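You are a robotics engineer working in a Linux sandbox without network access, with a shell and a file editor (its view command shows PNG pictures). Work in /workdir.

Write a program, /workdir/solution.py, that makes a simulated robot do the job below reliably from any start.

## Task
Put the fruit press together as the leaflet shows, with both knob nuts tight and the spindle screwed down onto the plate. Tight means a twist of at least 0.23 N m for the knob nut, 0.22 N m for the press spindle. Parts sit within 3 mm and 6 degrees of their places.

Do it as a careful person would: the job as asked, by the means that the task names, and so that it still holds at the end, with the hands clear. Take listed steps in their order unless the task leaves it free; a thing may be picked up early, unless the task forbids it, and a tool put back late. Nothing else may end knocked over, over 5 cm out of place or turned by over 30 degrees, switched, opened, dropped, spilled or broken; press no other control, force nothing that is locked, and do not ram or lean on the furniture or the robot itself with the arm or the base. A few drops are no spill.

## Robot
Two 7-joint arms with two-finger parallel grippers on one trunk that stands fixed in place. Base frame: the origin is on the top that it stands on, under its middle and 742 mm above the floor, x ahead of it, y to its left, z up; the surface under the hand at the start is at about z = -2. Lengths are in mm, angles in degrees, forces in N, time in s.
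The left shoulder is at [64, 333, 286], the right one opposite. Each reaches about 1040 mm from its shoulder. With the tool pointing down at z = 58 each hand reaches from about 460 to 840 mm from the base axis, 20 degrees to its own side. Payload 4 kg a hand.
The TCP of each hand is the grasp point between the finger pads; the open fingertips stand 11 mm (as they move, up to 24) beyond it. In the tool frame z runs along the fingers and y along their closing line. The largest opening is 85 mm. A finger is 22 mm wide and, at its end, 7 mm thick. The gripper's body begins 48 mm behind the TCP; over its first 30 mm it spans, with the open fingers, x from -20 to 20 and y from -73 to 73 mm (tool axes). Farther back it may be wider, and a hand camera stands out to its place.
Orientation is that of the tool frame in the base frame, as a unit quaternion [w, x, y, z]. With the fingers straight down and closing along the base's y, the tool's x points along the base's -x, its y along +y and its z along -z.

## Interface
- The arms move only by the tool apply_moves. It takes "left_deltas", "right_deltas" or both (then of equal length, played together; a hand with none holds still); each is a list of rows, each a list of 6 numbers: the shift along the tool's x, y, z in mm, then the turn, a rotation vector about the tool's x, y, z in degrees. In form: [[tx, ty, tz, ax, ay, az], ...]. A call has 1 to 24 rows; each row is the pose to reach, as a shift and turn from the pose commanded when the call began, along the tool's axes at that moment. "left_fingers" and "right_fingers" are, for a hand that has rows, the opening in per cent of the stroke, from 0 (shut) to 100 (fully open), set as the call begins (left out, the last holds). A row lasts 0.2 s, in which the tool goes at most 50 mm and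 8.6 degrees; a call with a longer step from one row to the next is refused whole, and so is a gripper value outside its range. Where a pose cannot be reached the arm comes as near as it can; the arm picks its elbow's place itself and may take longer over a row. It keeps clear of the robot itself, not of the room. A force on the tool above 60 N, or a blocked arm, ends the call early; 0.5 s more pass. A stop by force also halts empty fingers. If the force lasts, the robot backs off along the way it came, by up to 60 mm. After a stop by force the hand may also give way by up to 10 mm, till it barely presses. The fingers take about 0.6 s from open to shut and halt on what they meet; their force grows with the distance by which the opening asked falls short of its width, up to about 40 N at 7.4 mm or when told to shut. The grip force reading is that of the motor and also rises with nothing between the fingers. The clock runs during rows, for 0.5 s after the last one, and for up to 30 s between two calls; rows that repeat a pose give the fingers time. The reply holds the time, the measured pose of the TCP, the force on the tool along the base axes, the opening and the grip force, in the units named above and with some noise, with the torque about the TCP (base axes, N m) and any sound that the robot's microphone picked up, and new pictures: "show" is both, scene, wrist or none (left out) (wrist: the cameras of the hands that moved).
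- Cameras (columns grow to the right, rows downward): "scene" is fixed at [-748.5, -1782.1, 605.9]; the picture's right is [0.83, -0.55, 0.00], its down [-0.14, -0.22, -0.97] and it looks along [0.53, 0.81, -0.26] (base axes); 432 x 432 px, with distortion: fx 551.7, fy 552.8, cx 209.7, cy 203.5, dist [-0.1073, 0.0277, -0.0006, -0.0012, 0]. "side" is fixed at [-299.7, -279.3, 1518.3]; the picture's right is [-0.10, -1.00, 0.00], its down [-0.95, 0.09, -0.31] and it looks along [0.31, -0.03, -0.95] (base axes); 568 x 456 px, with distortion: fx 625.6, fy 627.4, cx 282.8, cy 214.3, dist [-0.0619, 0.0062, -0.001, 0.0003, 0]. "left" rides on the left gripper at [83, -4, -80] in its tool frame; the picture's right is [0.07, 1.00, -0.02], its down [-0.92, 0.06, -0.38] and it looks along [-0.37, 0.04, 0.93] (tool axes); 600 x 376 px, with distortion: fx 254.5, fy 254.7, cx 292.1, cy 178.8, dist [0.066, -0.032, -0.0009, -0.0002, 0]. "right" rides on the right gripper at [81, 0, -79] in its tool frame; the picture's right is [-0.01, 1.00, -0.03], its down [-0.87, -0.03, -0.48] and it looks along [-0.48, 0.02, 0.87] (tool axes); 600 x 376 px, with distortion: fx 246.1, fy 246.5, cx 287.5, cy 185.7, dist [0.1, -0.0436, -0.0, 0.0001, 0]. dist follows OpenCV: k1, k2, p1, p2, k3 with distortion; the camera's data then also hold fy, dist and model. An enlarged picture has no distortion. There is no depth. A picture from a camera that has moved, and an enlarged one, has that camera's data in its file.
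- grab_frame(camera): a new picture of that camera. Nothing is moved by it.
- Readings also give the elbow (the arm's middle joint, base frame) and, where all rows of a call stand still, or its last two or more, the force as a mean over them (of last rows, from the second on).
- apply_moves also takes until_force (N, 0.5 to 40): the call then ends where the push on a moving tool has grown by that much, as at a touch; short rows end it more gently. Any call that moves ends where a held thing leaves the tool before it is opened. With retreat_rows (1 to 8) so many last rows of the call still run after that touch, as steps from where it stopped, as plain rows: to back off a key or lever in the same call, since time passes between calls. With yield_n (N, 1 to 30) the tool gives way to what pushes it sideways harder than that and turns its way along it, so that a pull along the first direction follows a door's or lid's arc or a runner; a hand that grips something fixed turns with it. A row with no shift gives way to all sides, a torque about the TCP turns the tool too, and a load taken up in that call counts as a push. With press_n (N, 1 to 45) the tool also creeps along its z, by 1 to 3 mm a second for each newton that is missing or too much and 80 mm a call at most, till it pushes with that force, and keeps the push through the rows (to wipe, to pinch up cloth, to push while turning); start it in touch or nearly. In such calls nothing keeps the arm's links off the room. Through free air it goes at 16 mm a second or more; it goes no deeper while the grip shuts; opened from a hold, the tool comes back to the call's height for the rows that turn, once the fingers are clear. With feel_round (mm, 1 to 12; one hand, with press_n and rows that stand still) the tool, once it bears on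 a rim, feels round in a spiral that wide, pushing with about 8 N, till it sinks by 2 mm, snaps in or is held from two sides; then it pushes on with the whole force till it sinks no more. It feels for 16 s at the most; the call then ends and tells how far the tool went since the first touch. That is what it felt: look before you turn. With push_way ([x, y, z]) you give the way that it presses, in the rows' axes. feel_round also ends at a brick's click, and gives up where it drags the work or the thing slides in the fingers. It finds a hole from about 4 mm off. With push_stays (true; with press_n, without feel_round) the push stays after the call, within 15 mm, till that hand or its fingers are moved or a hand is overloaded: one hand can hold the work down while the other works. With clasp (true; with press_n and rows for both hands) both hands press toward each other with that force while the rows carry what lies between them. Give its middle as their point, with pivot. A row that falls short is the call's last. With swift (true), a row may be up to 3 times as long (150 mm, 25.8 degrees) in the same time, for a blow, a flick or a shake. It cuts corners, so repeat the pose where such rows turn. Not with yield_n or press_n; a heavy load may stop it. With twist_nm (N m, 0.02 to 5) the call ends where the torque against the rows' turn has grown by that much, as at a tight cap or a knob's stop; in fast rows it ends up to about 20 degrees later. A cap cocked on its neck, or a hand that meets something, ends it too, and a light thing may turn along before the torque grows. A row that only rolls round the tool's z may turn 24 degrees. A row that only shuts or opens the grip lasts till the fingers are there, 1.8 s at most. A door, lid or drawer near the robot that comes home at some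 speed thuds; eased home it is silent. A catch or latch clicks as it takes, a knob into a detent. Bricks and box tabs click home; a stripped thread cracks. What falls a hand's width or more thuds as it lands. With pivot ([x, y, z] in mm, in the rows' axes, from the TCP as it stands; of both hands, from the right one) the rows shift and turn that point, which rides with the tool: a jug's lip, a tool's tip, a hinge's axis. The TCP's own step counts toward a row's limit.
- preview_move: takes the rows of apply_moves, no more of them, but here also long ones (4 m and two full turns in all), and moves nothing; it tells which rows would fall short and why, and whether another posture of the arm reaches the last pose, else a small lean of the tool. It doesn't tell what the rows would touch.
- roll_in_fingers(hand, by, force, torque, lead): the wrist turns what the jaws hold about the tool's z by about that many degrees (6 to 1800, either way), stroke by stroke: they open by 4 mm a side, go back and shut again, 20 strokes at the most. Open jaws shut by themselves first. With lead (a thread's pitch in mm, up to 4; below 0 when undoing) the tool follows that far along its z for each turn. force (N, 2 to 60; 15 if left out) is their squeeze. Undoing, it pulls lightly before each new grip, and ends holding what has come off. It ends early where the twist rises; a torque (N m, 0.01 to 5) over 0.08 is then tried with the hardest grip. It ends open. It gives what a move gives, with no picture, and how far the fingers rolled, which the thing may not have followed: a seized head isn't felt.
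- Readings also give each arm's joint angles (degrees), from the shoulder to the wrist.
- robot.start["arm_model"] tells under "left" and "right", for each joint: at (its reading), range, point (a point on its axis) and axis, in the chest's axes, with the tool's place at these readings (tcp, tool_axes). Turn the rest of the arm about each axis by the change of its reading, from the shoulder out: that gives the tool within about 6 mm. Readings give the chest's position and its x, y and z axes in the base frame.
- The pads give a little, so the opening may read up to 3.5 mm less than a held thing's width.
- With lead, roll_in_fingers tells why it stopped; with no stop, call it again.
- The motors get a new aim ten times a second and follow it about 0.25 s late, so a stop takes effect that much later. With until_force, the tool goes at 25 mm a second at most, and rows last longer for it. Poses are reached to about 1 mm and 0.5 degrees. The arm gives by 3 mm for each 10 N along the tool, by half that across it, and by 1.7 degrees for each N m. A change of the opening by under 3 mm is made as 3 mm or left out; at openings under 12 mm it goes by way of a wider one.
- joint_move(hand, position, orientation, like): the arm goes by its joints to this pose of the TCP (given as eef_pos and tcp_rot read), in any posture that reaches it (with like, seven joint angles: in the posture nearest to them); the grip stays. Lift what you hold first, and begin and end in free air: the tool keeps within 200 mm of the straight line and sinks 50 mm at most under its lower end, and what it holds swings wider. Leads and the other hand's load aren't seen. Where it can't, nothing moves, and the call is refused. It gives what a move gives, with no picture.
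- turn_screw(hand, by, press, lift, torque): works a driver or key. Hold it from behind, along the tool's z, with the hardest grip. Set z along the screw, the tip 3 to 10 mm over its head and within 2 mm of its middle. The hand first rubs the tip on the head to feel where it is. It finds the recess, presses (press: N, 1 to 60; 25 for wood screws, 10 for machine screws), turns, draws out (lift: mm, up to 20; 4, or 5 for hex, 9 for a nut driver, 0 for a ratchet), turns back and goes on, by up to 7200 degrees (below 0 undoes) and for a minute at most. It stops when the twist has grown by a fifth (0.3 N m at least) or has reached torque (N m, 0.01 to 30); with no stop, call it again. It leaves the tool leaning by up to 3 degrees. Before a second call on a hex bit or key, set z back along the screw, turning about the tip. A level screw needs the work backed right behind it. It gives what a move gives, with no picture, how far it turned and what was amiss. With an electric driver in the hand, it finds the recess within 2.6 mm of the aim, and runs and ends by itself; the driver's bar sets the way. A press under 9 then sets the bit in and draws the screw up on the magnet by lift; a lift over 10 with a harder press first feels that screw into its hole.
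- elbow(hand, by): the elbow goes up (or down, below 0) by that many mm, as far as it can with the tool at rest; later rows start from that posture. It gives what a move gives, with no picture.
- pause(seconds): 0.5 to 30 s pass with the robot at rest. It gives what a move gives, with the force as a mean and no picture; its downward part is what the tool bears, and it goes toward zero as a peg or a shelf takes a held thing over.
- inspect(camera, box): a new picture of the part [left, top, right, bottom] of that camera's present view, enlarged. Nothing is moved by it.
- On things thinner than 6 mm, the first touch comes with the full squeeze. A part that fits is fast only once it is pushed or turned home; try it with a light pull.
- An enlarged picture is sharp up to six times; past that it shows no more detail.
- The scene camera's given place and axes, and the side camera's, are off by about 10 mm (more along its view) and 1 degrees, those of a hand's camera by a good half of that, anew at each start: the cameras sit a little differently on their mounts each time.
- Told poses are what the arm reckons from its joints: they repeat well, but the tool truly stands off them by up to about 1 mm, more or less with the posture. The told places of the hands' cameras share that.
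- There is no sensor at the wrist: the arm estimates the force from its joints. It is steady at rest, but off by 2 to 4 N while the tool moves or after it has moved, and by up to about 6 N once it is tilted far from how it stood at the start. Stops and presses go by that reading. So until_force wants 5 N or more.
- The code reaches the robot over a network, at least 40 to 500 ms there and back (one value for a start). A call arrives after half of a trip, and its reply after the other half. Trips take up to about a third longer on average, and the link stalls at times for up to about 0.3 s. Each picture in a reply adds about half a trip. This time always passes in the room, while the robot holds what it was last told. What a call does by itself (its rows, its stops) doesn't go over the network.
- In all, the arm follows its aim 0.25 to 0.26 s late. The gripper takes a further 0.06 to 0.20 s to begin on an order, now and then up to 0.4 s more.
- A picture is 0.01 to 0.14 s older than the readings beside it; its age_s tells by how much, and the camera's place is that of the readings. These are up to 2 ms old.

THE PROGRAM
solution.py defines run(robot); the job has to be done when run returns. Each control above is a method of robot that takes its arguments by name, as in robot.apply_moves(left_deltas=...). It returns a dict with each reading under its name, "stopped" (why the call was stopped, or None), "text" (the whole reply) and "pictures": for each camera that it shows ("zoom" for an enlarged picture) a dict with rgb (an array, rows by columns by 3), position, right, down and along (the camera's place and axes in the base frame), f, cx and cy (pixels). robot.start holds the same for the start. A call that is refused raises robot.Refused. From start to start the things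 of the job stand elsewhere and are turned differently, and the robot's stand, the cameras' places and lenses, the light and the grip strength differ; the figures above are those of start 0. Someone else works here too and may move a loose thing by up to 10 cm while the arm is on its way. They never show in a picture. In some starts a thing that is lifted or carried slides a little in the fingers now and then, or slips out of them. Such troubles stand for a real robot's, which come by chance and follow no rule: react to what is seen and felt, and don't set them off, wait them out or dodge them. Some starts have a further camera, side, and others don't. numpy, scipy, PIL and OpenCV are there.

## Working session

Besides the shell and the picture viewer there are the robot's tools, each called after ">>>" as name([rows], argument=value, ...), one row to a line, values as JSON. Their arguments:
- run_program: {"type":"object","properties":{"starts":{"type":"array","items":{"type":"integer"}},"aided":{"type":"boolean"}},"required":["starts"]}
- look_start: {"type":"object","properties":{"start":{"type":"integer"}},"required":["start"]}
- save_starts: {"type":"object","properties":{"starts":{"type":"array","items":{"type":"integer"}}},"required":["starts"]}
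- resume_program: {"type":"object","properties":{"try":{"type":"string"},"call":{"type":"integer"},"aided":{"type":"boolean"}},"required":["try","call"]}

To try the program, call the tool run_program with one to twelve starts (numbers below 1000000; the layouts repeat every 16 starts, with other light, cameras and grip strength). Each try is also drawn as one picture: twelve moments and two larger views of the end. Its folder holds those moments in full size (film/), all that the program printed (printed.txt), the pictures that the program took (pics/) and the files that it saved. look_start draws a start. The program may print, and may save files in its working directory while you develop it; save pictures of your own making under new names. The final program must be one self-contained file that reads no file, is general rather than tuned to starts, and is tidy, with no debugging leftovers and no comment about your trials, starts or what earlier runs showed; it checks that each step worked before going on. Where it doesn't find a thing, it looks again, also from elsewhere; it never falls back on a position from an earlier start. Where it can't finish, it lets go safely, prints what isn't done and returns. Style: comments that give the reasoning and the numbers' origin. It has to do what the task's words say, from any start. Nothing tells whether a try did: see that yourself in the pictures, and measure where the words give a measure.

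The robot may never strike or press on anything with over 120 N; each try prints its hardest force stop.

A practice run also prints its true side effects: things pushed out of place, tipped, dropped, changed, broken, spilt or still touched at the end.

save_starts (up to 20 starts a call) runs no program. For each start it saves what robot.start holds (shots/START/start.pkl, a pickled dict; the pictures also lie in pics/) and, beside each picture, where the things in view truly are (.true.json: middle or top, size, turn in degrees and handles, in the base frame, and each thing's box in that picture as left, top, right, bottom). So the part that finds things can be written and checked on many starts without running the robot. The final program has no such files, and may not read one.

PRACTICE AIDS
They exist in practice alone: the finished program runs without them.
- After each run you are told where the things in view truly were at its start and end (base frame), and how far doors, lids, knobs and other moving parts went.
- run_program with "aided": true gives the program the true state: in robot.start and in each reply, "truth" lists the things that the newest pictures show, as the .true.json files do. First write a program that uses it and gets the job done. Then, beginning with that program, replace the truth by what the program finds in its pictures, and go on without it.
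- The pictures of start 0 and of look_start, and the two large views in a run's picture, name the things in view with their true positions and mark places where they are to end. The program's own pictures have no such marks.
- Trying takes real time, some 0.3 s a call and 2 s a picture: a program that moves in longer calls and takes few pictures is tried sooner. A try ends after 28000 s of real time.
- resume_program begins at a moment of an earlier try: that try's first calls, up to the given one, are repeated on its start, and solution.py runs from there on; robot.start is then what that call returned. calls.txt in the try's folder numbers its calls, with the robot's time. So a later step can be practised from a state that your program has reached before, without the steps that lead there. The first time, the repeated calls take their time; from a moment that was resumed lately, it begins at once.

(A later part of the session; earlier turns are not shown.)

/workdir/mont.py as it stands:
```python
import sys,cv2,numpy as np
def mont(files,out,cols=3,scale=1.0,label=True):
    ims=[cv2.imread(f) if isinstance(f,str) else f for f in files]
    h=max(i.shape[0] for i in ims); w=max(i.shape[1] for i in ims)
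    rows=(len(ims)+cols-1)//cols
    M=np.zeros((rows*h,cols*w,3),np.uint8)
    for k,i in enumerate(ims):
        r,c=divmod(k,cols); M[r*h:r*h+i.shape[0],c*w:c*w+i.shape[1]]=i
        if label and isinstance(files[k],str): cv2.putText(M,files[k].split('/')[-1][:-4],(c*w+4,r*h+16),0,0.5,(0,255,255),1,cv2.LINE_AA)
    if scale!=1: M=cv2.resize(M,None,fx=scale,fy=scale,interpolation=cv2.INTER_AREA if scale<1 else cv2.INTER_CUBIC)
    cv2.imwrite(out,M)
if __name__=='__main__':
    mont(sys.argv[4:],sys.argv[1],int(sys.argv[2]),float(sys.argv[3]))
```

```bash
cd /workdir && cat src/60_things.py src/50_hand.py
```

```text
# ------------------------------------------------------------------------------ the things
# All sizes were measured on the kit with the hand cameras. The whole kit is larger or smaller
# by one common factor, `scale`. A thing's frame lies in the middle of its foot.

Grip = namedtuple("Grip", "pose width opening cost")


def box(x, y, length, width, bottom, top):
    return x, y, length / 2, width / 2, 0, bottom, top


def drum(x, y, radius, bottom, top):
    return x, y, 0, 0, radius, bottom, top


class Thing:
    """Something on the table. `blocks` enclose it; `pattern` is its outline from far above."""

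    name, blocks, pattern = "", (), None
    symmetry = 1  # how many turns about its axis look alike; 0 for a round thing
    sag = 0.3  # by how many degrees it may droop across the pads
    swivel = 1.5  # by how many degrees it may swing between them
    rise = 25  # by how much it must be lifted to come free of its place
    play = 2.0  # by how much it may miss its counterpart and still slide in

    def __init__(self, pose, scale=1.0):
        self.pose, self.scale = pose, scale
        self.stood = pose  # where it was last picked up

    def outline(self, eye):
        """What an eye at this point of the thing's own frame sees of it."""
        return self.pattern

    def at(self, x=0.0, y=0.0, z=0.0, yaw=0.0):
        return self.pose @ upright(self.scale * np.array([x, y, z]), yaw)

    @property
    def height(self):
        return self.scale * max(block[6] for block in self.blocks)

    @property
    def radius(self):
        return self.scale * max(np.hypot(abs(x) + a, abs(y) + b) + r for x, y, a, b, r, _, _ in self.blocks)

    def distance(self, points, solid_below=True):
        """From points to its surface. To a hand that comes from above, all under it is solid."""
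        blocks = np.array(self.blocks, float)
        p = self.pose.inverse()(points)[..., None, :] / self.scale
        off = np.abs(p[..., :2] - blocks[:, :2]) - blocks[:, 2:4]
        side = np.linalg.norm(np.maximum(off, 0), axis=-1) + np.minimum(off.max(-1), 0) - blocks[:, 4]
        under = -np.inf if solid_below else blocks[:, 5] - p[..., 2]
        return self.scale * np.maximum(np.maximum(side, under), p[..., 2] - blocks[:, 6]).min(-1)

    def rims(self):
        """Points round the upper and lower edges of its blocks, in its own frame."""
        around = np.array([heading(a)[:2] for a in np.arange(0, 360, 22.5)])
        square = around / np.abs(around).max(1, keepdims=True)
        return self.scale * np.array([(*p, z) for x, y, a, b, r, bottom, top in self.blocks
                                      for p in (x, y) + square * (a, b) + around * r for z in (bottom, top)])

    def pinch(self, tip, yaw, tilt, width, spare, cost=0.0):
        """A grip on `width` with the middle of the fingertips at `tip`, from `spare` mm wider."""
        axes, width = hand_axes(yaw, tilt), width * self.scale
        return Grip(Pose(self.scale * np.array(tip) - fingertip(width) * axes[:, 2], axes),
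                    width, width + spare, cost + abs(tilt) / 12)


def slanted(depth, yaw, tilt):
    """The way from a point between the pads to the fingertips `depth` beyond it."""
    return depth * hand_axes(yaw, tilt)[:, 2]


class Press(Thing):
    """The base with its pan and posts; x points from the spout to the notch in the rim."""

    name = "press base"
    BOARD, FLOOR, RIM, SHOULDER, STUD = 20.7, 26, 45.1, 166, 202  # heights
    POSTS = (-103, 103)
    blocks = [box(7, 0, 193, 250, 0, BOARD), drum(0, 0, 80, 0, FLOOR), box(-95, 0, 34, 24, 0, 40),
              *[drum(0, y, r, 0, top) for y in POSTS for r, top in ((14, 29), (8, 166), (4, 202))]]
    board = np.vstack([rectangle((7, 0, BOARD), 193, 249.7, WARM, step=6),
                       *[arc((7.4 + x, y, 21.2), 5.5, -WARM, count=8) for x in (-81, 81) for y in (-108.7, 108.7)]])
    pattern = np.vstack([board, arc(RIM * UP, 79.8, -WARM, count=80), rectangle((-92, 0, 29), 25, 16, -WARM),
                         *[arc((0, y, z), r, RED, count=12) for y in POSTS for z, r in ((29, 14), (166, 8))]])

    def outline(self, eye):
        parts = [self.board, arc(self.RIM * UP, 79.75, ANY, 90, 140), arc(self.RIM * UP, 79.75, ANY, -90, 140)]
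        for y in self.POSTS:
            parts += [rod((0, y, 40), (0, y, 161), 7.9, eye, RED, 5), rod((0, y, 174), (0, y, 198), 3.9, eye, ANY)]
        return np.vstack(parts)


class Stud(Thing):
    """The threaded end of a post; its frame lies in the middle of its top face."""

    name, symmetry = "post's stud", 0
    blocks = [drum(0, 0, 4, -10, 0)]

    def outline(self, eye):
        return np.vstack([arc(0 * UP, 3.0, ANY, count=24), rod(-9 * UP, -2 * UP, 4.0, eye, ANY, 1)])


class Ring(Thing):
    """The stave ring; x points to its blue tab."""

    name = "stave ring"
    TOP, SLOTS = 23, 52
    blocks = [drum(0, 0, 74, 0, TOP), box(85, 0, 22, 22, 15, TOP)]
    face = np.vstack([arc(TOP * UP, 74, BRIGHT, 180, 335, 60),
                      arc(TOP * UP, 41, DARK, 0, 140, 15), arc(TOP * UP, 41, DARK, 180, 140, 15),
                      line((8, -35, TOP), (8, 35, TOP), BRIGHT), line((-8, 35, TOP), (-8, -35, TOP), BRIGHT),
                      *[rectangle(52 * heading(a) + 23 * UP, 9.9, 25.3, DARK, a, 4) for a in range(0, 360, 45)]])
    pattern = np.vstack([face, rectangle((85, 0, TOP), 22, 22, -WARM, step=1.5)])

    def outline(self, eye):
        return self.face

    def grips(self):
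        """By the bar across its middle. The bar runs from post to post, and so the hand must
        lean or stand off the middle for its camera to pass."""
        return [self.pinch(slanted(9, yaw, tilt) + (0, y, 16), yaw, tilt, 16, 10, abs(y) / 20)
                for yaw in (90, -90) for tilt in range(-20, 26, 5) for y in (0, -6, 6, -12, 12)]


def stave_section(thickness, z):
    """Flat on the inside, and outside an arc round the basket's middle."""
    bow = [(thickness - 4.5 - 2.5 * (y / 17) ** 2, y, z) for y in (-17, -8.5, 0, 8.5, 17)]
    return np.array([(-4.5, -17, z), *bow, (-4.5, 17, z)])


class Stave(Thing):
    """A stave; x points to its curved outer side, and its frame lies under the tenon."""

    name, rise, play = "stave", 30, 0.7
    TENON, SHOULDER, TOP = 18, 83, 118
    blocks = [box(0, 0, 9, 24, 0, TENON), box(3.3, 0, 15.6, 34, TENON, SHOULDER), box(1, 0, 11, 34, SHOULDER, TOP)]
    pattern = polygon(stave_section(6.5, TOP), WARM)

    def outline(self, eye):
        body = [stave_section(*level) for level in ((15.6, 18), (15.6, 83), (11, 83), (11, 108), (6.5, 118))]
        tenon = np.array([(-4.5, -12, 0), (4.5, -12, 0), (4.5, 12, 0), (-4.5, 12, 0)])
        tip = solid([tenon, tenon + UP], eye, WARM)
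        return np.vstack([solid(body, eye, WARM, 1.5), tip[tip[:, 2] == 0]])

    def grips(self):
        """By the faces of its upper end, or, where no neighbour is in the way, by its edges."""
        return [self.pinch(slanted(12, yaw, tilt) + (1, 0, 103), yaw, tilt, width, 10, cost)
                for yaw, width, cost in ((90, 11, 0), (-90, 11, 0), (0, 34, 0.5), (180, 34, 0.5))
                for tilt in range(-48, 49, 8)]


class Rack(Thing):
    name, symmetry = "stave rack", 2
    SEATS = [(27.7 * side, y, 4, 90 - 90 * side) for side in (-1, 1) for y in (-75, -25, 25, 75)]
    blocks = [box(0, 0, 100, 210, 0, 22)]
    pattern = np.vstack([rectangle(22 * UP, 100, 210, DARK, step=5),
                         *[moved(Stave.pattern, upright(seat[:3], seat[3])) for seat in SEATS]])


class Hoop(Thing):
    name, symmetry, sag = "iron hoop", 0, 3.0
    INNER, OUTER, TOP, BEVEL = 59.0, 62.15, 22.2, 1.5
    blocks = [drum(0, 0, OUTER, 0, TOP)]
    # From afar and aslant, the thin wall looks like a band some 10 mm wide.
    pattern = np.vstack([arc(11 * UP, 66, DARK, count=60), arc(11 * UP, 55.5, BRIGHT, count=60)])

    def distance(self, points, solid_below=True):
        inside = self.scale * self.INNER - np.linalg.norm(self.pose.inverse()(points)[..., :2], axis=-1)
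        return np.maximum(super().distance(points, solid_below), inside)

    def outline(self, eye):
        near, away = bearing(eye), np.hypot(eye[0], eye[1])
        if away < self.INNER:  # from overhead, its upper rim is all that the staves leave in sight
            return np.vstack([arc(self.TOP * UP, self.OUTER, DARK, count=60),
                              arc((self.TOP - self.BEVEL) * UP, self.INNER, DARK, count=60)])
        outer, inner = (2 * np.degrees(np.arccos(min(0.99, r / away))) for r in (self.OUTER, self.INNER))
        return np.vstack([arc(z * UP, r, cue, middle, 0.92 * span, int(span / 5)) for z, r, cue, middle, span in (
            (0, self.OUTER, DARK, near, outer), (self.TOP, self.OUTER, DARK, near + 180, 360 - outer),
            (self.TOP - self.BEVEL, self.INNER, BRIGHT, near, inner),
            (self.BEVEL, self.INNER, BRIGHT, near + 180, 360 - inner))])

    def grips(self):
        """By the upper 9 mm of its wall, so that the rest can pass over the staves' bevels."""
        return [self.pinch(60.65 * heading(a) + 13 * UP, a + side, tilt, 3, 16, abs(tilt) / 5)
                for a in range(0, 360, 20) for side in (90, -90) for tilt in (0, -12, 12)]


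class Plate(Thing):
    name, symmetry = "pressing plate", 0
    TOP = 103
    blocks = [drum(0, 0, 44, 0, 14), drum(0, 0, 13, 14, TOP)]
    pattern = np.vstack([arc(14 * UP, 44, WARM, count=50), arc(TOP * UP, 13, YELLOW, count=30)])

    def outline(self, eye):
        return np.vstack([arc(13.5 * UP, 43.8, ANY, count=50), arc(102.5 * UP, 13, ANY),
                          rod(30 * UP, 98 * UP, 13, eye, ANY)])

    def grips(self):
        return [self.pinch(slanted(11, yaw, tilt) + 91 * UP, yaw, tilt, 26, 14)
                for yaw in range(0, 360, 20) for tilt in range(-30, 31, 10)]


class Beam(Thing):
    name, symmetry, play = "cross beam", 2, 1.2
    TOP, BUSH = 24, 32
    blocks = [box(0, 0, 36, 244, 0, TOP), drum(0, 0, 14, TOP, BUSH)]
    pattern = np.vstack([rectangle(TOP * UP, 36, 244, RED, step=5), arc(BUSH * UP, 14, YELLOW, count=20)])

    def outline(self, eye):
        return np.vstack([rectangle(self.TOP * UP, 35.6, 243.6, ANY, step=4), arc(self.BUSH * UP, 14.1, ANY),
                          arc(self.BUSH * UP, 9.6, ANY, count=24),
                          *[arc((0, y, self.TOP), 4.65, ANY, count=16) for y in Press.POSTS]])

    def grips(self):
        return [self.pinch(slanted(8, yaw, tilt) + (0, y, 14), yaw, tilt, 36, 14, abs(y) / 20)
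                for yaw in (90, -90) for tilt in range(-30, 31, 10) for y in (0, -30, 30, -55, 55)]


class Nut(Thing):
    name, symmetry, play = "knob nut", 0, 1.2
    TOP = 18
    LEAD_IN, PITCH = 3.2, 1.3  # how far it drops onto its stud unturned, and then with each turn
    DUCK = 0  # by how much the open fingers must rise to turn back round it
    blocks = [drum(0, 0, 17, 0, TOP)]
    pattern = np.vstack([arc(14 * UP, 16.5, DARK, count=30), arc(TOP * UP, 9, WARM, count=30)])

    def outline(self, eye):
        return np.vstack([arc(self.TOP * UP, 9.05, BRIGHT + WARM / 2), arc(self.TOP * UP, 4.26, ANY, count=18)])

    def grips(self):
        return [self.pinch(slanted(6, yaw, tilt) + (10 + abs(tilt) / 7) * UP, yaw, tilt, 33, 14)
                for yaw in range(0, 360, 20) for tilt in range(-40, 51, 10)]


class Spindle(Thing):
    """The press spindle; x runs along its handle."""

    name, symmetry, rise, play = "press spindle", 2, 48, 2.5
    sag = swivel = 0  # it hangs plumb, which is truer than what its short hub can show
    HANDLE, TOP = 84, 96
    LEAD_IN, PITCH, DUCK = 10, 7.6, 30
    blocks = [drum(0, 0, 7, 0, 72), drum(0, 0, 12, 72, TOP), box(0, 0, 110, 16, 76, 92)]
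    pattern = np.vstack([rectangle((34, 0, 86), 42, 16, YELLOW), rectangle((-34, 0, 86), 42, 16, YELLOW),
                         arc(TOP * UP, 12, -WARM, count=30)])

    def outline(self, eye):
        """Hub and handle only; the handle hides the shaft from a hand that holds it."""
        parts = [arc(self.TOP * UP, 11.25, ANY)]
        for side in (-1, 1):
            parts += [rod((24 * side, 0, self.HANDLE), (50 * side, 0, self.HANDLE), 8, eye, ANY, 2),
                      moved(arc(0 * UP, 7, ANY, 180 * (side * eye[0] < 0), 120, 10),
                            Pose((54.5 * side, 0, self.HANDLE), turn(y=90)))]
        return np.vstack(parts)

    def grips(self):
        """By the hub, with the handle passing between the pads."""
        return [self.pinch(slanted(11, yaw, tilt) + self.HANDLE * UP, yaw, tilt, 24, 14)
                for yaw in (0, 180) for tilt in range(-32, 33, 8)]


class Block(Thing):
    """The block in which the spindle stands, its tip 6 above the table."""

    name, symmetry = "spindle's block", 4
    blocks = [box(0, 0, 80, 80, 0, 42)]
    pattern = np.vstack([rectangle(42 * UP, 80, 80, WARM, step=5), arc(102 * UP, 12, -WARM, count=30)])


class Leaflet(Thing):
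    """The leaflet's stand, a tent whose front rises from x = -100 to the ridge at x = 0."""

    name = "leaflet"
    blocks = [box(0, 0, 215 * (1 - z / 290), 460, 0, z + 32) for z in range(0, 280, 32)]
    pattern = np.vstack([line((-100, 215, 0), (-100, -215, 0), BRIGHT, 6),
                         *[line((x + 12 * g, 218 * g, 2.76 * (x + 100)), (x - 12 * g, 218 * g, 2.76 * (x + 100)), BRIGHT, 2)
                           for x in (-88, -64, -40) for g in (-1, 1)]])


class Pole(Thing):
    """The robot's camera pole with its foot and bracket; it leans backward."""

    blocks = [drum(0, 0, 60, 0, 20), drum(0, 0, 48, 0, 80), box(-20, 0, 170, 60, 0, 135), box(-120, 0, 260, 50, 0, 1500)]


class Column(Thing):
    """An arm's foot, up to its shoulder."""

    blocks = [box(0, 0, 106, 106, 0, 10), drum(0, 0, 50, 0, 340)]


class ParkedArm(Thing):
    blocks = [drum(0, 0, 65, 0, 1500)]


# ------------------------------------------------------------------------------ the hand

STROKE = 85.0


def hand_axes(yaw, tilt=0.0):
    """Fingers down and the camera on the side `yaw`; a tilt above zero raises the camera.

    The tilt is about the closing line, so the pads stay parallel to upright faces."""
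    return turn(z=yaw) @ np.diag([1.0, -1.0, -1.0]) @ turn(y=tilt)


def fingertip(opening):
    """How far the tips stand beyond the TCP: an arc through the stated 11 and 24 mm."""
    return np.sqrt(57.5 ** 2 - (opening / 2 - 5.7) ** 2) - 33.1


def beads(a, b, radius, xs=(0,)):
    """Overlapping spheres (x, y, z, radius) from a to b, repeated at each offset in xs."""
    count = 2 + int(np.linalg.norm(np.subtract(b, a)) / (1.3 * radius))
    return [(p[0] + x, p[1], p[2], radius) for p in np.linspace(a, b, count) for x in xs]


@lru_cache(maxsize=None)
def finger_spheres(opening):
    """The fingers in the tool's frame, as one hand's camera shows those of the other."""
    y, z = opening / 2, fingertip(opening)
    finger = np.array(beads((0, y + 3.7, z - 3.5), (0, y + 3.7, z - 35), 3.9, (-7.3, 0, 7.3))  # pad
                      + beads((0, y + 9, z - 11), (0, y + 9, z - 35), 5, (-3, 3))  # its backing
                      + beads((0, y + 7.5, z - 44), (0, 13, -78), 6.5, (-13, 0, 13))  # inner link
                      + beads((0, y + 14, z - 46), (0, y + 25, z - 51), 6.5, (-7, 7))  # knuckle
                      + beads((0, y + 25, z - 51), (0, 56 + y / 7, -64 - y / 2), 8, (-3, 3)))  # outer link
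    return np.vstack([finger, finger * (1, -1, 1, 1)])


PALM = np.array(beads((0, -22, -70), (0, 22, -70), 21) + beads((0, -22, -90), (0, 22, -90), 21)
                + beads((0, 0, -130), (0, 0, -310), 45)  # coupling and wrist
                + beads((80, -6, -98), (80, 6, -98), 19) + beads((52, -4, -112), (52, 4, -112), 13)  # camera
                + beads((-42, -6, -97), (-42, 6, -97), 14)  # the box opposite it
                + beads((55, -18, -178), (55, 18, -178), 28))  # the housing above it


def fingertip_offset(views):
    """By how much the open fingertips seem out of place, in the tool's frame.

    Far landmarks fix a camera's axes well, but its place only to a millimetre or two."""
    y, z = STROKE / 2 + 0.15, fingertip(STROKE)
    edges = np.array([[(-11, y, z - 30), (-11, y, z - 10)], [(-3, y, z), (9, y, z)],
                      [(11, y + 0.5, z), (11, y + 6.5, z)], [(11, y + 7.5, z - 2), (11, y + 7.5, z - 11)]])
    outline = np.vstack([line(b, a, DARK, 1) for a, b in edges] + [line(a, b, DARK, 1) for a, b in edges * (1, -1, 1)])
    return settle(lambda x, view: moved(outline, view.tool @ Pose(x)), views, (2, 2, 2), 4)[0]
```

```bash
cd /workdir && cat src/10_geometry.py src/30_edges.py; cat dev/tail.py dev/h.py dev/f.py mk.sh ed.py
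```

```text
from collections import Counter, namedtuple
from functools import lru_cache, partial
from itertools import product

import cv2
import numpy as np
from scipy import fft
from scipy.ndimage import gaussian_filter
from scipy.optimize import least_squares, linear_sum_assignment
from scipy.spatial import Delaunay
from scipy.spatial.transform import Rotation

UP = np.array([0.0, 0.0, 1.0])


class Trouble(Exception):
    """A step did not work; the message tells what was seen or felt."""


# ------------------------------------------------------------------------------ geometry

def wrap(angle, period=360.0):
    return (angle + period / 2) % period - period / 2


def unit(v):
    return v / np.maximum(np.linalg.norm(v, axis=-1, keepdims=True), 1e-9)


def bearing(v):
    return float(np.degrees(np.arctan2(v[1], v[0])))


def heading(angle):
    return np.array([np.cos(np.radians(angle)), np.sin(np.radians(angle)), 0.0])


def turn(x=0.0, y=0.0, z=0.0):
    """The matrix of a rotation vector given in degrees."""
    return cv2.Rodrigues(np.radians(np.array([x, y, z], float)))[0]


def turn_vector(matrix):
    return Rotation.from_matrix(matrix).as_rotvec(degrees=True)


class Pose:
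    """A place and its axes; `a @ b` chains two poses, `a(points)` maps points."""

    def __init__(self, p=(0, 0, 0), R=np.eye(3)):
        self.p, self.R = np.array(p, float), np.array(R, float)

    def __matmul__(self, other):
        return Pose(self(other.p), self.R @ other.R)

    def __call__(self, points):
        return np.asarray(points, float) @ self.R.T + self.p

    def inverse(self):
        return Pose(-self.R.T @ self.p, self.R.T)

    def shifted(self, by):
        return Pose(self.p + by, self.R)

    def raised(self, by):
        return self.shifted(by * UP)

    def spun(self, angle):
        """The same place, turned about the vertical."""
        return Pose(self.p, turn(z=angle) @ self.R)

    @property
    def yaw(self):
        return bearing(self.R[:, 0])

    @property
    def lean(self):
        """The angle between the z axis and the upward vertical."""
        return float(np.degrees(np.arccos(np.clip(self.R[2, 2], -1, 1))))


def upright(p, yaw=0.0):
    return Pose(p, turn(z=yaw))


# ------------------------------------------------------------------------------ outlines
# An outline is an array with one row for each sample: its point, its direction and a cue.
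# The inside lies to the left of the direction, and the cue holds the weights of red, green
# and blue by which the inside exceeds the outside. Differences survive any colour cast.

BRIGHT = np.array([0.4, 0.4, 0.4])
DARK = -BRIGHT
WARM = np.array([1.0, 0.0, -1.0])
RED = np.array([1.0, -1.0, 0.0])
YELLOW = np.array([0.0, 1.0, -1.0])
ANY = np.zeros(3)


def edge(points, directions, cue):
    return np.c_[points, unit(directions), np.tile(cue, (len(points), 1))]


def line(a, b, cue, step=3.0):
    a, b = np.array(a, float), np.array(b, float)
    count = max(2, int(round(np.linalg.norm(b - a) / step)))
    share = (np.arange(count)[:, None] + 0.75) / (count + 0.5)
    return edge(a + share * (b - a), np.tile(b - a, (count, 1)), cue)


def polygon(corners, cue, step=3.0):
    corners = np.array(corners, float)
    return np.vstack([line(a, b, cue, step) for a, b in zip(corners, np.roll(corners, -1, 0))])


def rectangle(centre, length, width, cue, yaw=0.0, step=3.0):
    corners = np.array([(1, 1, 0), (-1, 1, 0), (-1, -1, 0), (1, -1, 0)]) * (length / 2, width / 2, 0)
    return polygon(upright(centre, yaw)(corners), cue, step)


def arc(centre, radius, cue, middle=0.0, span=360.0, count=36):
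    a = np.radians(middle + span * ((np.arange(count) + 0.5) / count - 0.5))
    return edge(centre + radius * np.c_[np.cos(a), np.sin(a), 0 * a], np.c_[-np.sin(a), np.cos(a), 0 * a], cue)


def rod(a, b, radius, eye, cue, step=3.0):
    """The two flanks that a cylinder from a to b shows to the eye."""
    a, b = np.array(a, float), np.array(b, float)
    side = np.cross(b - a, eye - a)
    side = unit(side) * radius / np.sqrt(max(0.5, 1 - (radius * np.linalg.norm(b - a)) ** 2 / (side @ side + 1e-9)))
    return np.vstack([line(a + side, b + side, cue, step), line(b - side, a - side, cue, step)])


def solid(sections, eye, cue, step=2.0):
    """The silhouette and the sharp creases of a body lofted through level polygons."""
    faces = [sections[0][::-1], sections[-1]] + [
        np.array([lower[i - 1], lower[i], upper[i], upper[i - 1]])
        for lower, upper in zip(sections, sections[1:]) for i in range(len(lower))]
    normals = {}
    for face in faces:
        area = np.cross(face, np.roll(face, -1, 0)).sum(0)
        if np.linalg.norm(area) > 1:
            normals.update({(tuple(a), tuple(b)): unit(area) for a, b in zip(face, np.roll(face, -1, 0))})
    lines = []
    for (a, b), normal in normals.items():
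        beyond = normals.get((b, a), normal)
        if normal @ (eye - a) > 0 >= beyond @ (eye - a):
            lines.append(line(a, b, cue, step if a[2] == b[2] else 2 * step))
        elif normal @ (eye - a) > 0 and normal @ beyond < 0.7 and a < b:
            lines.append(line(a, b, ANY, step if a[2] == b[2] else 2 * step))
    return np.vstack(lines)


def moved(outline, pose, scale=1.0):
    return np.c_[pose(scale * outline[:, :3]), outline[:, 3:6] @ pose.R.T, outline[:, 6:]]


def edges_near(view, outline, reach):
    """Searches `reach` mm to both sides of each sample for colour steps that suit its cue.

    Gives the samples' pixels, their outward normals in mm per pixel, and the offsets (mm)
    and strengths (0 to 1) of the best steps."""
    pixels = view.project(outline[:, :3])
    along = unit(view.project(outline[:, :3] + 0.1 * outline[:, 3:6]) - pixels)
    out = np.c_[-along[:, 1], along[:, 0]]
    per_mm = view.f[0] / np.maximum((outline[:, :3] - view.eye.p) @ view.eye.R[:, 2], 30)
    spacing = np.maximum(0.5, reach * per_mm / 24)
    across = spacing[:, None, None] * np.arange(-28, 29)[:, None] * out[:, None]
    strip = pixels[:, None, None] + np.array([-2.4, -1.2, 0, 1.2, 2.4])[:, None, None] * along[:, None, None]
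    profile = view.colours((strip + across[:, None]).reshape(len(pixels), -1, 2))
    profile = cv2.GaussianBlur(profile.reshape(len(pixels), 5, -1, 3).mean(1), (7, 1), 1.3)
    drop = profile[:, :-4] - profile[:, 4:]
    cue = outline[:, None, 6:]
    step = np.where(cue.any(-1), (drop * cue).sum(-1), 0.7 * np.linalg.norm(drop, axis=-1))
    before, here, after = step[:, :-2], step[:, 1:-1], step[:, 2:]
    place = np.arange(-25, 26) + 0.5 * (before - after) / np.minimum(before - 2 * here + after, -1e-6)
    # Steps under 3 grey levels are grain; from about 20 on, one is as good as another.
    height = np.where((here > before) & (here >= after), np.maximum(here - 3, 0), 0)
    height *= view.contains(pixels, 4)[:, None]
    best = np.argsort(-height, axis=1)[:, :4]
    height, place = np.take_along_axis(height, best, 1), np.take_along_axis(place, best, 1)
    strength = height / (0.5 * height + 0.5 * height[:, :1] + 6)
    return pixels, out / per_mm[:, None], np.clip(place, -26, 26) * (spacing / per_mm)[:, None], strength


def settle(trace, views, spread, reach, fine=0.3):
    """Finds the x for which the outlines trace(x, view) lie on the edges of all views.

    `spread` is how far each entry of x may be from zero. The tolerance shrinks from `reach`
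    to `fine` mm, so that the outline as a whole decides which edges are its own. Returns x
    and, for each view, the support (0 to 1) of each sample, NaN where it is out of sight."""
    spread = np.array(spread, float)
    x = np.zeros(len(spread))
    for width in (reach, max(reach / 3, 4 * fine)):
        slopes, offsets, strengths, seen = [], [], [], []
        for view in views:
            pixels, out, offset, strength = edges_near(view, trace(x, view), width)
            slopes.append(np.stack([100 * ((view.project(trace(x + nudge, view)[:, :3]) - pixels) * out).sum(1)
                                    for nudge in np.diag(spread / 100)], 1))
            offsets.append(offset)
            strengths.append(strength)
            seen.append(view.contains(pixels, 4))
        slope, offset, strength = np.vstack(slopes), np.vstack(offsets), np.vstack(strengths)
        so_far, change = x / np.maximum(spread, 1e-9), np.zeros(len(x))
        for tolerance in np.r_[np.geomspace(width / 2, fine, 16), [fine] * 4]:
            miss = offset - (slope @ change)[:, None]
            pull = strength * np.exp(-0.5 * (miss / tolerance) ** 2)
            share = pull / (pull.sum(1, keepdims=True) + 0.3)
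            # Neighbouring samples err alike, so five of them count as one against the spread.
            weighted = slope.T / (5 * tolerance ** 2)
            change += np.linalg.solve((weighted * share.sum(1)) @ slope + np.eye(len(x)),
                                      weighted @ (share * miss).sum(1) - so_far - change)
        x = x + change * spread
    support = np.where(np.concatenate(seen), (strength * (np.abs(miss) < 2 * fine)).max(1) > 0.3, np.nan)
    return x, np.split(support, np.cumsum([len(s) for s in seen])[:-1])


def weakest(view, outline, support):
    """The share of an outline that is supported, in the direction where it is least.

    A plain mean would be content with a long part that has slid along its length."""
    along = unit(view.project(outline[:, :3] + 0.1 * outline[:, 3:6]) - view.project(outline[:, :3]))
    weights = (along @ np.array([heading(a)[:2] for a in range(0, 180, 15)]).T) ** 2
    return float((np.nan_to_num(support) @ weights / (weights.sum(0) + 1)).min())


# ---- dev harness
import pickle,time,os,traceback
np.set_printoptions(suppress=True,precision=2,linewidth=200)
_LOG=open('log.txt','w');_N=[0];_CL=[0,0]
def log(*a):print(f'[{_CL[1]} {_CL[0]:.0f}s]',*a,file=_LOG,flush=True)
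_print=print
def print(*a,**k):
    if 'file' in k:return _print(*a,**k)
    log('P',*a);_print(*a,**k)
class _Robot:
    def __init__(s,r):s.r=r;s.start=r.start;s.Refused=r.Refused
    def __getstate__(s):return {}
    def __setstate__(s,d):pass
    def __getattr__(s,n):
        if n.startswith('__'):raise AttributeError(n)
        def f(**k):
            try:r=getattr(s.r,n)(**k)
            except s.Refused as e:log('  REFUSED',n,e);raise
            _CL[0]=r.get('clock',_CL[0]);_CL[1]+=1
            if r.get('truth'):_TR[:]=r['truth']
            h=k.get('hand') or ('left' if 'left_deltas' in k else 'right')
            if n not in('inspect','grab_frame','preview_move'):
                rows=k.get(h+'_deltas');o={a:(round(b,1) if isinstance(b,float) else b) for a,b in k.items() if a not in('left_deltas','right_deltas','hand','position','orientation','like')}
                t=[l for l in r['text'].split('\n') if l and not l.startswith(('left_','right_','chest','clock','left joints','right joints'))]
                log('   ',n[:5],h[0],(len(rows),np.round(rows[-1],1).tolist()) if rows else '',o or '','->',r[h+'_eef_pos'],'F',r[h+'_ft_force'],'Tz',r[h+'_torque'][2],'op',r[h+'_opening'],r[h+'_grip_force'],'q3',r[h+'_joint angles'][2],'q7',r[h+'_joint angles'][6],r['stopped'] or '',t or '')
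            return r
        return f
_TR=[];_LAST={}
_settle=settle
def settle(trace,views,*a,**k):
    x,sup=_settle(trace,views,*a,**k);w=weakest(views[0],trace(x,views[0]),sup[0])
    if w<_LAST.get('w',0):return x,sup
    _LAST.update(w=w,x=x,sup=sup[0],o=trace(x,views[0]),v=views[0],all=[(v,trace(x,v),u) for v,u in zip(views,sup)]);return x,sup
_MID={'stave':(3.2,0,59),'stave ring':(11,0,11.5),'iron hoop':(0,0,11.1),'pressing plate':(0,0,51.5),'cross beam':(0,0,16),'knob nut':(0,0,9),'press spindle':(0,0,48)}
def _err(thing,pose):
    T=[t for t in _TR if t['name']==thing.name]
    if not T or thing.name not in _MID:return ''
    m=pose(thing.scale*np.array(_MID[thing.name]));t=min(T,key=lambda t:np.linalg.norm(t['centre']-m));return f"TRUE-fit {(t['centre']-m).round(1).tolist()} tilt {t['tilt']}"
_measure=Bench.measure
def _m(self,arm,thing,spread,reach,frame=None,*a,**k):
    _LAST.clear();p0=thing.pose;pose,seen=_measure(self,arm,thing,spread,reach,frame,*a,**k);_N[0]+=1
    if _LAST:
        v=_LAST['v'];im=v.rgb[:,:,::-1].copy()
        for p,u in zip(v.project(_LAST['o'][:,:3]),_LAST['sup']):
            if abs(p).max()<5000:cv2.circle(im,tuple(np.round(p*16).astype(int).tolist()),16,(0,255,0) if u>0 else (0,0,255),-1,cv2.LINE_AA,4)
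        cv2.putText(im,f'{_N[0]} {seen:.2f}',(5,22),0,0.7,(0,255,255),2);cv2.imwrite(f'f{_N[0]:03d}.jpg',im)
        rgb=v.rgb;v.rgb=cv2.imencode('.jpg',rgb[:,:,::-1],[1,97,cv2.IMWRITE_JPEG_SAMPLING_FACTOR,cv2.IMWRITE_JPEG_SAMPLING_FACTOR_444])[1]
        with open('fits.pkl','ab') as f:_dump(dict(n=_N[0],view=v,things=self.things,thing=thing,opening=arm.opening,spread=spread,reach=reach,frame=frame,held=arm.load is thing,pose=pose,seen=seen,truth=list(_TR)),f)
        v.rgb=rgb
    log('  fit',_N[0],thing.name,'HELD' if arm.load is thing else '',f'{seen:.2f}',len(_LAST.get('o',[])),'x',_LAST.get('x'),'at',pose.p,f'yaw {pose.yaw:.1f} lean {pose.lean:.1f}',f'({len(a[0])} guesses)' if a and len(a[0])>1 else '',_err(thing,pose))
    return pose,seen
Bench.measure=_m
class _P(pickle.Pickler):
    def persistent_id(s,o):
        if isinstance(o,type) and globals().get(o.__name__) is o and o.__module__==Pose.__module__:return o.__name__
        if isinstance(o,_Robot):return '_R'
        if isinstance(o,Chart):return '_NONE'
class _U(pickle.Unpickler):
    def persistent_load(s,n):return globals()[n]
_NONE=None
def _dump(o,f):_P(f).dump(o)
def checkpoint(job,name):
    log('CHECKPOINT',name,_CL[1])
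    with open(f'ck_{name}.pkl','wb') as f:_dump(job,f)
def restore(path):
    job=_U(open(path,'rb')).load()
    for a in job.arms:a.read(_R.start)
    return job
_take=Job.take
def _t(self,thing,plan,*a,**k):
    g=plan.grip.pose;log('TAKE',thing.name,thing.pose.p,plan.arm.name,f'cost {plan.cost:.1f} grip',g.p,f'yaw {g.yaw:.0f} tilt {np.degrees(np.arcsin(g.R[2,0])):.0f}');return _take(self,thing,plan,*a,**k)
Job.take=_t
_pin=Bench.pinpoint
def _p(self,thing,stance):
    _LAST.clear();r=_pin(self,thing,stance);S=[]
    for v,o,u in _LAST.get('all',[]):
        _N[0]+=1;im=v.rgb[:,:,::-1].copy();S.append(weakest(v,o,u))
        for p,w in zip(v.project(o[:,:3]),u):
            if abs(p).max()<5000:cv2.circle(im,tuple(np.round(p*16).astype(int).tolist()),16,(0,255,0) if w>0 else (0,0,255),-1,cv2.LINE_AA,4)
        cv2.putText(im,f'{_N[0]} {S[-1]:.2f}',(5,22),0,0.7,(0,255,255),2);cv2.imwrite(f'f{_N[0]:03d}.jpg',im)
        rgb=v.rgb;v.rgb=cv2.imencode('.jpg',rgb[:,:,::-1],[1,97,cv2.IMWRITE_JPEG_SAMPLING_FACTOR,cv2.IMWRITE_JPEG_SAMPLING_FACTOR_444])[1]
        with open('fits.pkl','ab') as f:_dump(dict(n=_N[0],view=v,things=self.things,thing=thing,opening=85,pin=True,held=False,pose=thing.pose,seen=S[-1],truth=list(_TR)),f)
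        v.rgb=rgb
    log('  pin',_N[0],thing.name,np.array(S),'x',_LAST.get('x'),'at',thing.pose.p);return r
Bench.pinpoint=_p
_work=Job.work
def _w(self,name,step,tries=3):
    checkpoint(self,name.split(' ',1)[1].replace(' ','') if name.startswith('the') else name.replace(' ',''));log('STEP',name);return _work(self,name,step,tries)
Job.work=_w
def finish(job,first,last=99,tries=2):
    steps=job.steps()[first:last]
    while steps and job.work(*steps[0],tries):del steps[0]
    print('left',[n for n,_ in steps])
_run=run
def run(robot):
    global _R
    _R=_Robot(robot);t=time.time()
    try:(globals().get('main') or _run)(_R)
    except Exception:log(traceback.format_exc());_print(traceback.format_exc()[-600:])
    log('real',round(time.time()-t),'cpu',round(time.process_time()))
def tr(robot,job,s):
    arm=job.arms[0];r=robot.grab_frame(camera=arm.name);c=job.ring.pose.p
    T=r['truth'];h=[t for t in T if t['name']=='iron hoop']
    st=sorted((round((bearing(np.array(t['centre'])-c)-job.ring.pose.yaw)%360/45)%8,round(np.linalg.norm((t['centre']-c)[:2])-55.3*job.scale),t['tilt'],round(t['centre'][2]-c[2]-65*job.scale)) for t in T if t['name']=='stave')
    print(s,h and ((h[0]['centre']-c-(91.3+11.1)*job.scale*UP).round(1).tolist(),h[0]['tilt']),len(st),' '.join(f'{a}:{b}/{t}'+(f'/z{z}' if abs(z)>1 else '') for a,b,t,z in st if t or abs(z)>1),arm.pose.p[2],arm.force)
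def setup(robot,tip=17,spin=0):
    job=restore('/workdir/runs/024_start2/ck_hoop.pkl');arm=job.arms[0];hoop=job.hoop
    Hoop.grips=lambda self:[self.pinch(60.65 * heading(a) + tip * UP, a + side, 0, 3, 16) for a in np.arange(0, 360, 20)+spin for side in (90, -90)]
    place=Place(job.arms, job.ring.at(z=88), 35 * job.scale, job.ring, 28 * job.scale)
    plan=job.plans(hoop,place)[0];job.take(hoop,plan);print(bearing((plan.goal@plan.grip.pose).p-plan.goal.p)-job.ring.pose.yaw)
    ab=lambda h,a=0,r=0,s=0:plan.goal.spun(s).raised(h).shifted(r*heading(a+job.ring.pose.yaw))@arm.hold.inverse()
    job.travel(arm,ab(60));job.confirm_hold(arm);arm.go(ab(38),6);arm.trim(ab(38));tr(robot,job,'above')
    return job,arm,hoop,ab
from data import *
import data
_R=_NONE=None
class _U(pickle.Unpickler):
    def persistent_load(s,n):return globals()[n]
def fits(run):
    F={}
    with open(f'/workdir/runs/{run}/fits.pkl','rb') as f:
        while True:
            try:d=_U(f).load()
            except EOFError:return F
            d['view'].rgb=cv2.imdecode(d['view'].rgb,1)[:,:,::-1].copy();F[d['n']]=d
def ck(run,name):return _U(open(f'/workdir/runs/{run}/ck_{name}.pkl','rb')).load()
#!/bin/bash
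# mk.sh [experiment.py] : dev build ; mk.sh final : clean build
cd /workdir
if [ "$1" = final ]; then cat src/*.py > solution.py; else cat src/*.py dev/tail.py $1 > solution.py; fi
python3 -m py_compile solution.py
def sub(f,a,b,n=1):
    f='/workdir/src/'+[x for x in __import__('os').listdir('/workdir/src') if x.startswith(str(f))][0] if isinstance(f,int) else f
    s=open(f).read();assert s.count(a)>=1,('missing',a);assert n!=1 or s.count(a)==1,('many',a);open(f,'w').write(s.replace(a,b))
def between(f,a,b,new):
    f='/workdir/src/'+[x for x in __import__('os').listdir('/workdir/src') if x.startswith(str(f))][0] if isinstance(f,int) else f
    s=open(f).read();assert s.count(a)==1,(s.count(a),a);i=s.index(a);j=s.index(b,i+len(a)) if b else len(s);open(f,'w').write(s[:i]+new+s[j:])
```

```bash
cd /workdir && ls runs/036_start2 runs/038_start2 && grep -n "fit\|P " runs/036_start2/log.txt | cut -c1-220 | tail -30; grep " P " runs/038_start2/log.txt | cut -c1-200; python3 mont.py v/a.png 2 0.8 runs/036_start2/f008.jpg runs/036_start2/f009.jpg runs/036_start2/f011.jpg runs/036_start2/f012.jpg
```

```text
runs/036_start2:
calls.txt
ck_hoop.pkl
f001.jpg
f002.jpg
f003.jpg
f004.jpg
f005.jpg
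f006.jpg
f007.jpg
f008.jpg
f009.jpg
f010.jpg
f011.jpg
f012.jpg
film
film.png
fits.pkl
log.txt
pics
printed.txt
solution.py

runs/038_start2:
calls.txt
ck_hoop.pkl
f001.jpg
f002.jpg
f003.jpg
f004.jpg
f005.jpg
f006.jpg
f007.jpg
f008.jpg
film
film.png
fits.pkl
log.txt
pics
printed.txt
solution.py
z.jpg
31:[27 616s] P hoop 0.67 [-5.49  0.17 21.45]
36:[32 630s] P     ([0.7, 10.1, 4.6], 9) 8 0:-3/2 3:2/1 4:0/1 5:-3/5 6:-6/5 7:-6/5 156.4 [ 0.1 -0.9 15.7]
37:[32 630s] P pressed 0.0 [-2.91 -1.96  5.2 ] [ 0.1 -0.9 15.7]
39:[34 634s] P     ([3.7, 11.1, 5.6], 9) 8 0:-1/2 3:2/1 4:-2/3 5:-6/6 6:-7/6 7:-5/6 154.1 [-2.6 -4.5 15.8]
40:[34 634s] P dragged [ 1.09 -3.26  2.9 ] [-2.6 -4.5 15.8]
45:[39 641s] P   true ([-1.3, 9.1, 3.6], 7) 8 0:-3/3 1:0/2 4:0/1 5:-4/3 6:-6/4 7:-6/5 244.0 [3.7 1.3 0.1]
46:[40 641s]   fit 9 iron hoop  0.52 120 x [-0.19  0.16 -4.58 -0.91 -1.36  0.  ] at [385.19 220.87 110.2 ] yaw -10.5 lean 4.6 (36 guesses) TRUE-fit [-0.1, 1.3, 0.2] tilt 7
47:[40 641s] P hoop 0.52 [-0.97  6.95  3.15]
52:[45 655s] P     ([-2.3, 9.1, -0.4], 7) 8 0:-2/4 1:-1/4 4:-2/1 5:-6/5 6:-6/4 7:-6/5 153.1 [-2.  -1.  15.5]
53:[45 655s] P pressed -90.0 [0.1  4.93 1.9 ] [-2.  -1.  15.5]
55:[47 659s] P     ([-0.3, 4.1, 2.6], 4) 8 0:0/1 1:0/2 2:1/2 3:-1/2 4:-2/2 5:-5/3 6:-4/1 7:-3/1 152.3 [-1.6  2.8 16.4]
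56:[47 659s] P dragged [ 0.5  -0.47  1.1 ] [-1.6  2.8 16.4]
61:[52 666s] P   true ([-1.3, 7.1, 0.6], 5) 8 0:-2/3 1:0/4 4:-2/2 5:-7/5 6:-6/3 7:-4/3 243.9 [ 0.  -0.4 -0.8]
62:[53 666s]   fit 10 iron hoop  0.49 120 x [ 0.31  0.23 -9.89 -1.24  1.03  0.  ] at [385.38 219.86 111.95] yaw -10.6 lean 4.0 (36 guesses) TRUE-fit [-0.2, 0.4, -4.5] tilt 5
63:[53 666s] P hoop 0.49 [-0.78  5.94  4.9 ]
68:[58 678s] P     ([-1.3, 5.1, 1.6], 4) 8 0:-1/2 1:0/4 2:1/2 4:-2/2 5:-6/4 6:-5/2 7:-3/2 153.5 [ 1.4  1.  26.2]
69:[58 678s] P pressed -90.0 [3.8  3.33 2.3 ] [ 1.4  1.  26.2]
71:[60 681s] P     ([-1.3, 1.1, 3.6], 3) 8 0:-1/1 1:1/1 2:2/1 3:-1/3 4:-2/2 5:-3/1 6:-2/1 7:-2/1 153.3 [-1.2  3.  26.2]
72:[60 681s] P dragged [ 3.6  -1.17  2.1 ] [-1.2  3.  26.2]
77:[65 688s] P   true ([-2.3, 2.1, 3.6], 2) 8 0:-1/1 1:1/1 3:-1/2 4:-2/1 5:-3/1 6:-3/1 7:-3/1 243.5 [ 2.4  1.6 -0.4]
78:[66 688s]   fit 11 iron hoop  0.49 120 x [-0.69  0.15  0.19 -0.77 -4.29  0.  ] at [384.56 215.53 115.22] yaw -10.6 lean 1.1 (36 guesses) TRUE-fit [-0.4, 0.3, -4.8] tilt 2
79:[66 688s] P hoop 0.49 [-1.6   1.6   8.17]
85:[72 702s] P     ([1.7, 2.1, 3.6], 1) 8 6:-3/2 153.2 [ 1.3  1.5 26.3]
86:[72 702s] P pressed -45.0 [1.95 0.09 2.  ] [ 1.3  1.5 26.3]
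88:[74 704s] P     ([2.7, 0.1, 4.6], 2) 8 0:1/1 2:2/1 3:1/1 4:-1/1 6:-2/3 7:-1/1 153.2 [-1.5  2.3 27.3]
89:[74 704s] P dragged [ 2.95 -1.51  2.  ] [-1.5  2.3 27.3]
94:[79 712s] P   true ([-0.3, 2.1, 3.6], 0) 8 6:-3/1 244.2 [ 2.3  0.1 -0.4]
95:[80 712s]   fit 12 iron hoop  0.41 120 x [-0.07 -0.36  1.15  2.34 -0.4   0.  ] at [385.75 215.37 109.18] yaw -10.6 lean 1.2 (36 guesses) TRUE-fit [0.3, 0.4, 1.2] tilt 0
96:[80 712s] P Trouble with the hoop: the hoop isn't seen round the staves
97:[80 712s] P left ['the hoop']
[25 614s] P   true ([-9.4, 1.3, 17.4], 5) 8 0:-5/5 1:-3/4 2:-1/1 6:-1/1 7:-4/4 243.9 [ 3.4 -1.2  0.6]
[26 614s] P hoop 0.65 [-7.82  0.68 20.17]
[31 626s] P cmd 24.0 at 23.4 ([-9.4, 1.3, 17.4], 5) 8 0:-5/5 1:-3/4 2:-1/1 6:-1/1 7:-4/4 177.5 [3.  0.8 1.6]
[33 628s] P cmd 22.5 at 22.4 ([-9.4, 1.3, 17.4], 5) 8 0:-5/5 1:-3/4 2:-1/1 6:-1/1 7:-4/4 176.5 [3.5 0.7 1.4]
[35 629s] P cmd 21.0 at 22.2 ([-9.4, 1.3, 17.4], 5) 8 0:-5/5 1:-3/4 2:-1/1 6:-1/1 7:-4/4 176.3 [2.8 1.2 3.1]
[37 631s] P cmd 19.5 at 20.9 ([-7.4, 5.3, 15.4], 6) 8 0:-4/4 1:-2/3 6:-3/3 7:-4/4 175.0 [5.5 0.4 4.3]
[39 633s] P cmd 18.0 at 18.2 ([-7.4, -2.7, 11.4], 6) 8 0:-3/4 1:-4/5 2:-4/5 7:-2/2 172.3 [ 2.6 -0.1  2.2]
[41 634s] P cmd 16.5 at 17.2 ([-7.4, -3.7, 11.4], 6) 8 0:-3/4 1:-4/5 2:-4/5 7:-2/1 171.3 [2.  0.4 4.9]
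[43 636s] P cmd 15.0 at 17.0 ([-7.4, -3.7, 11.4], 6) 8 0:-3/4 1:-4/5 2:-4/5 7:-2/1 171.1 [1.3 0.8 5.6]
[45 638s] P cmd 13.5 at 16.0 ([-7.4, -4.7, 10.4], 6) 8 0:-3/4 1:-5/6 2:-5/6 3:-1/2 7:-1/1 170.1 [1.6 1.4 5.8]
[47 640s] P cmd 12.0 at 11.8 ([-7.4, 1.3, 1.4], 9) 8 0:-5/5 1:-3/4 2:-1/2 3:0/1 6:-1/1 7:-4/4 165.9 [ 0.4 -0.1 -0.7]
[49 641s] P cmd 10.5 at 11.1 ([-7.4, 1.3, 1.4], 9) 8 0:-5/5 1:-3/4 2:-1/2 3:0/1 6:-1/1 7:-4/4 165.2 [-0.1  1.2  1. ]
[51 643s] P cmd 8.0 at 9.2 ([-7.4, 0.3, 1.4], 8) 8 0:-4/4 1:-3/4 2:-1/2 3:0/2 6:-2/1 7:-4/3 163.3 [0.6 0.2 3.6]
[53 645s] P cmd 5.0 at 8.3 ([-7.4, -0.7, 1.4], 8) 8 0:-4/4 1:-4/5 2:-1/3 3:-1/2 6:-1/1 7:-3/3 162.4 [-0.2  2.   7.5]
[55 647s] P cmd 2.0 at 4.8 ([-6.4, 0.3, 0.4], 5) 8 0:-5/2 1:-3/2 2:-1/2 3:0/3 4:1/1 5:0/1 6:-1/4 7:-4/2 158.9 [1.1 1.1 7.1]
[57 649s] P cmd -1.0 at 4.0 ([-5.4, 0.3, 0.4], 4) 8 0:-4/2 1:-3/2 2:-1/1 3:0/3 4:1/2 5:0/1 6:-2/4 7:-4/2 158.1 [2.  1.9 9.9]
[59 651s] P cmd -4.0 at 0.4 ([-5.4, 0.3, 0.4], 1) 8 0:-4/1 1:-3/1 2:-1/1 3:0/2 4:1/1 5:1/1 6:-1/2 154.5 [5.4 2.1 7.6]
[63 656s] P up ([-6.4, 0.3, 0.4], 2) 8 0:-5/2 1:-3/2 2:-1/2 3:0/2 4:2/1 6:-1/1 7:-3/1 240.6 [ 0.6  1.5 -1.5]
[63 656s] P Trouble with the hoop: end
[63 656s] P left ['the hoop']
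```

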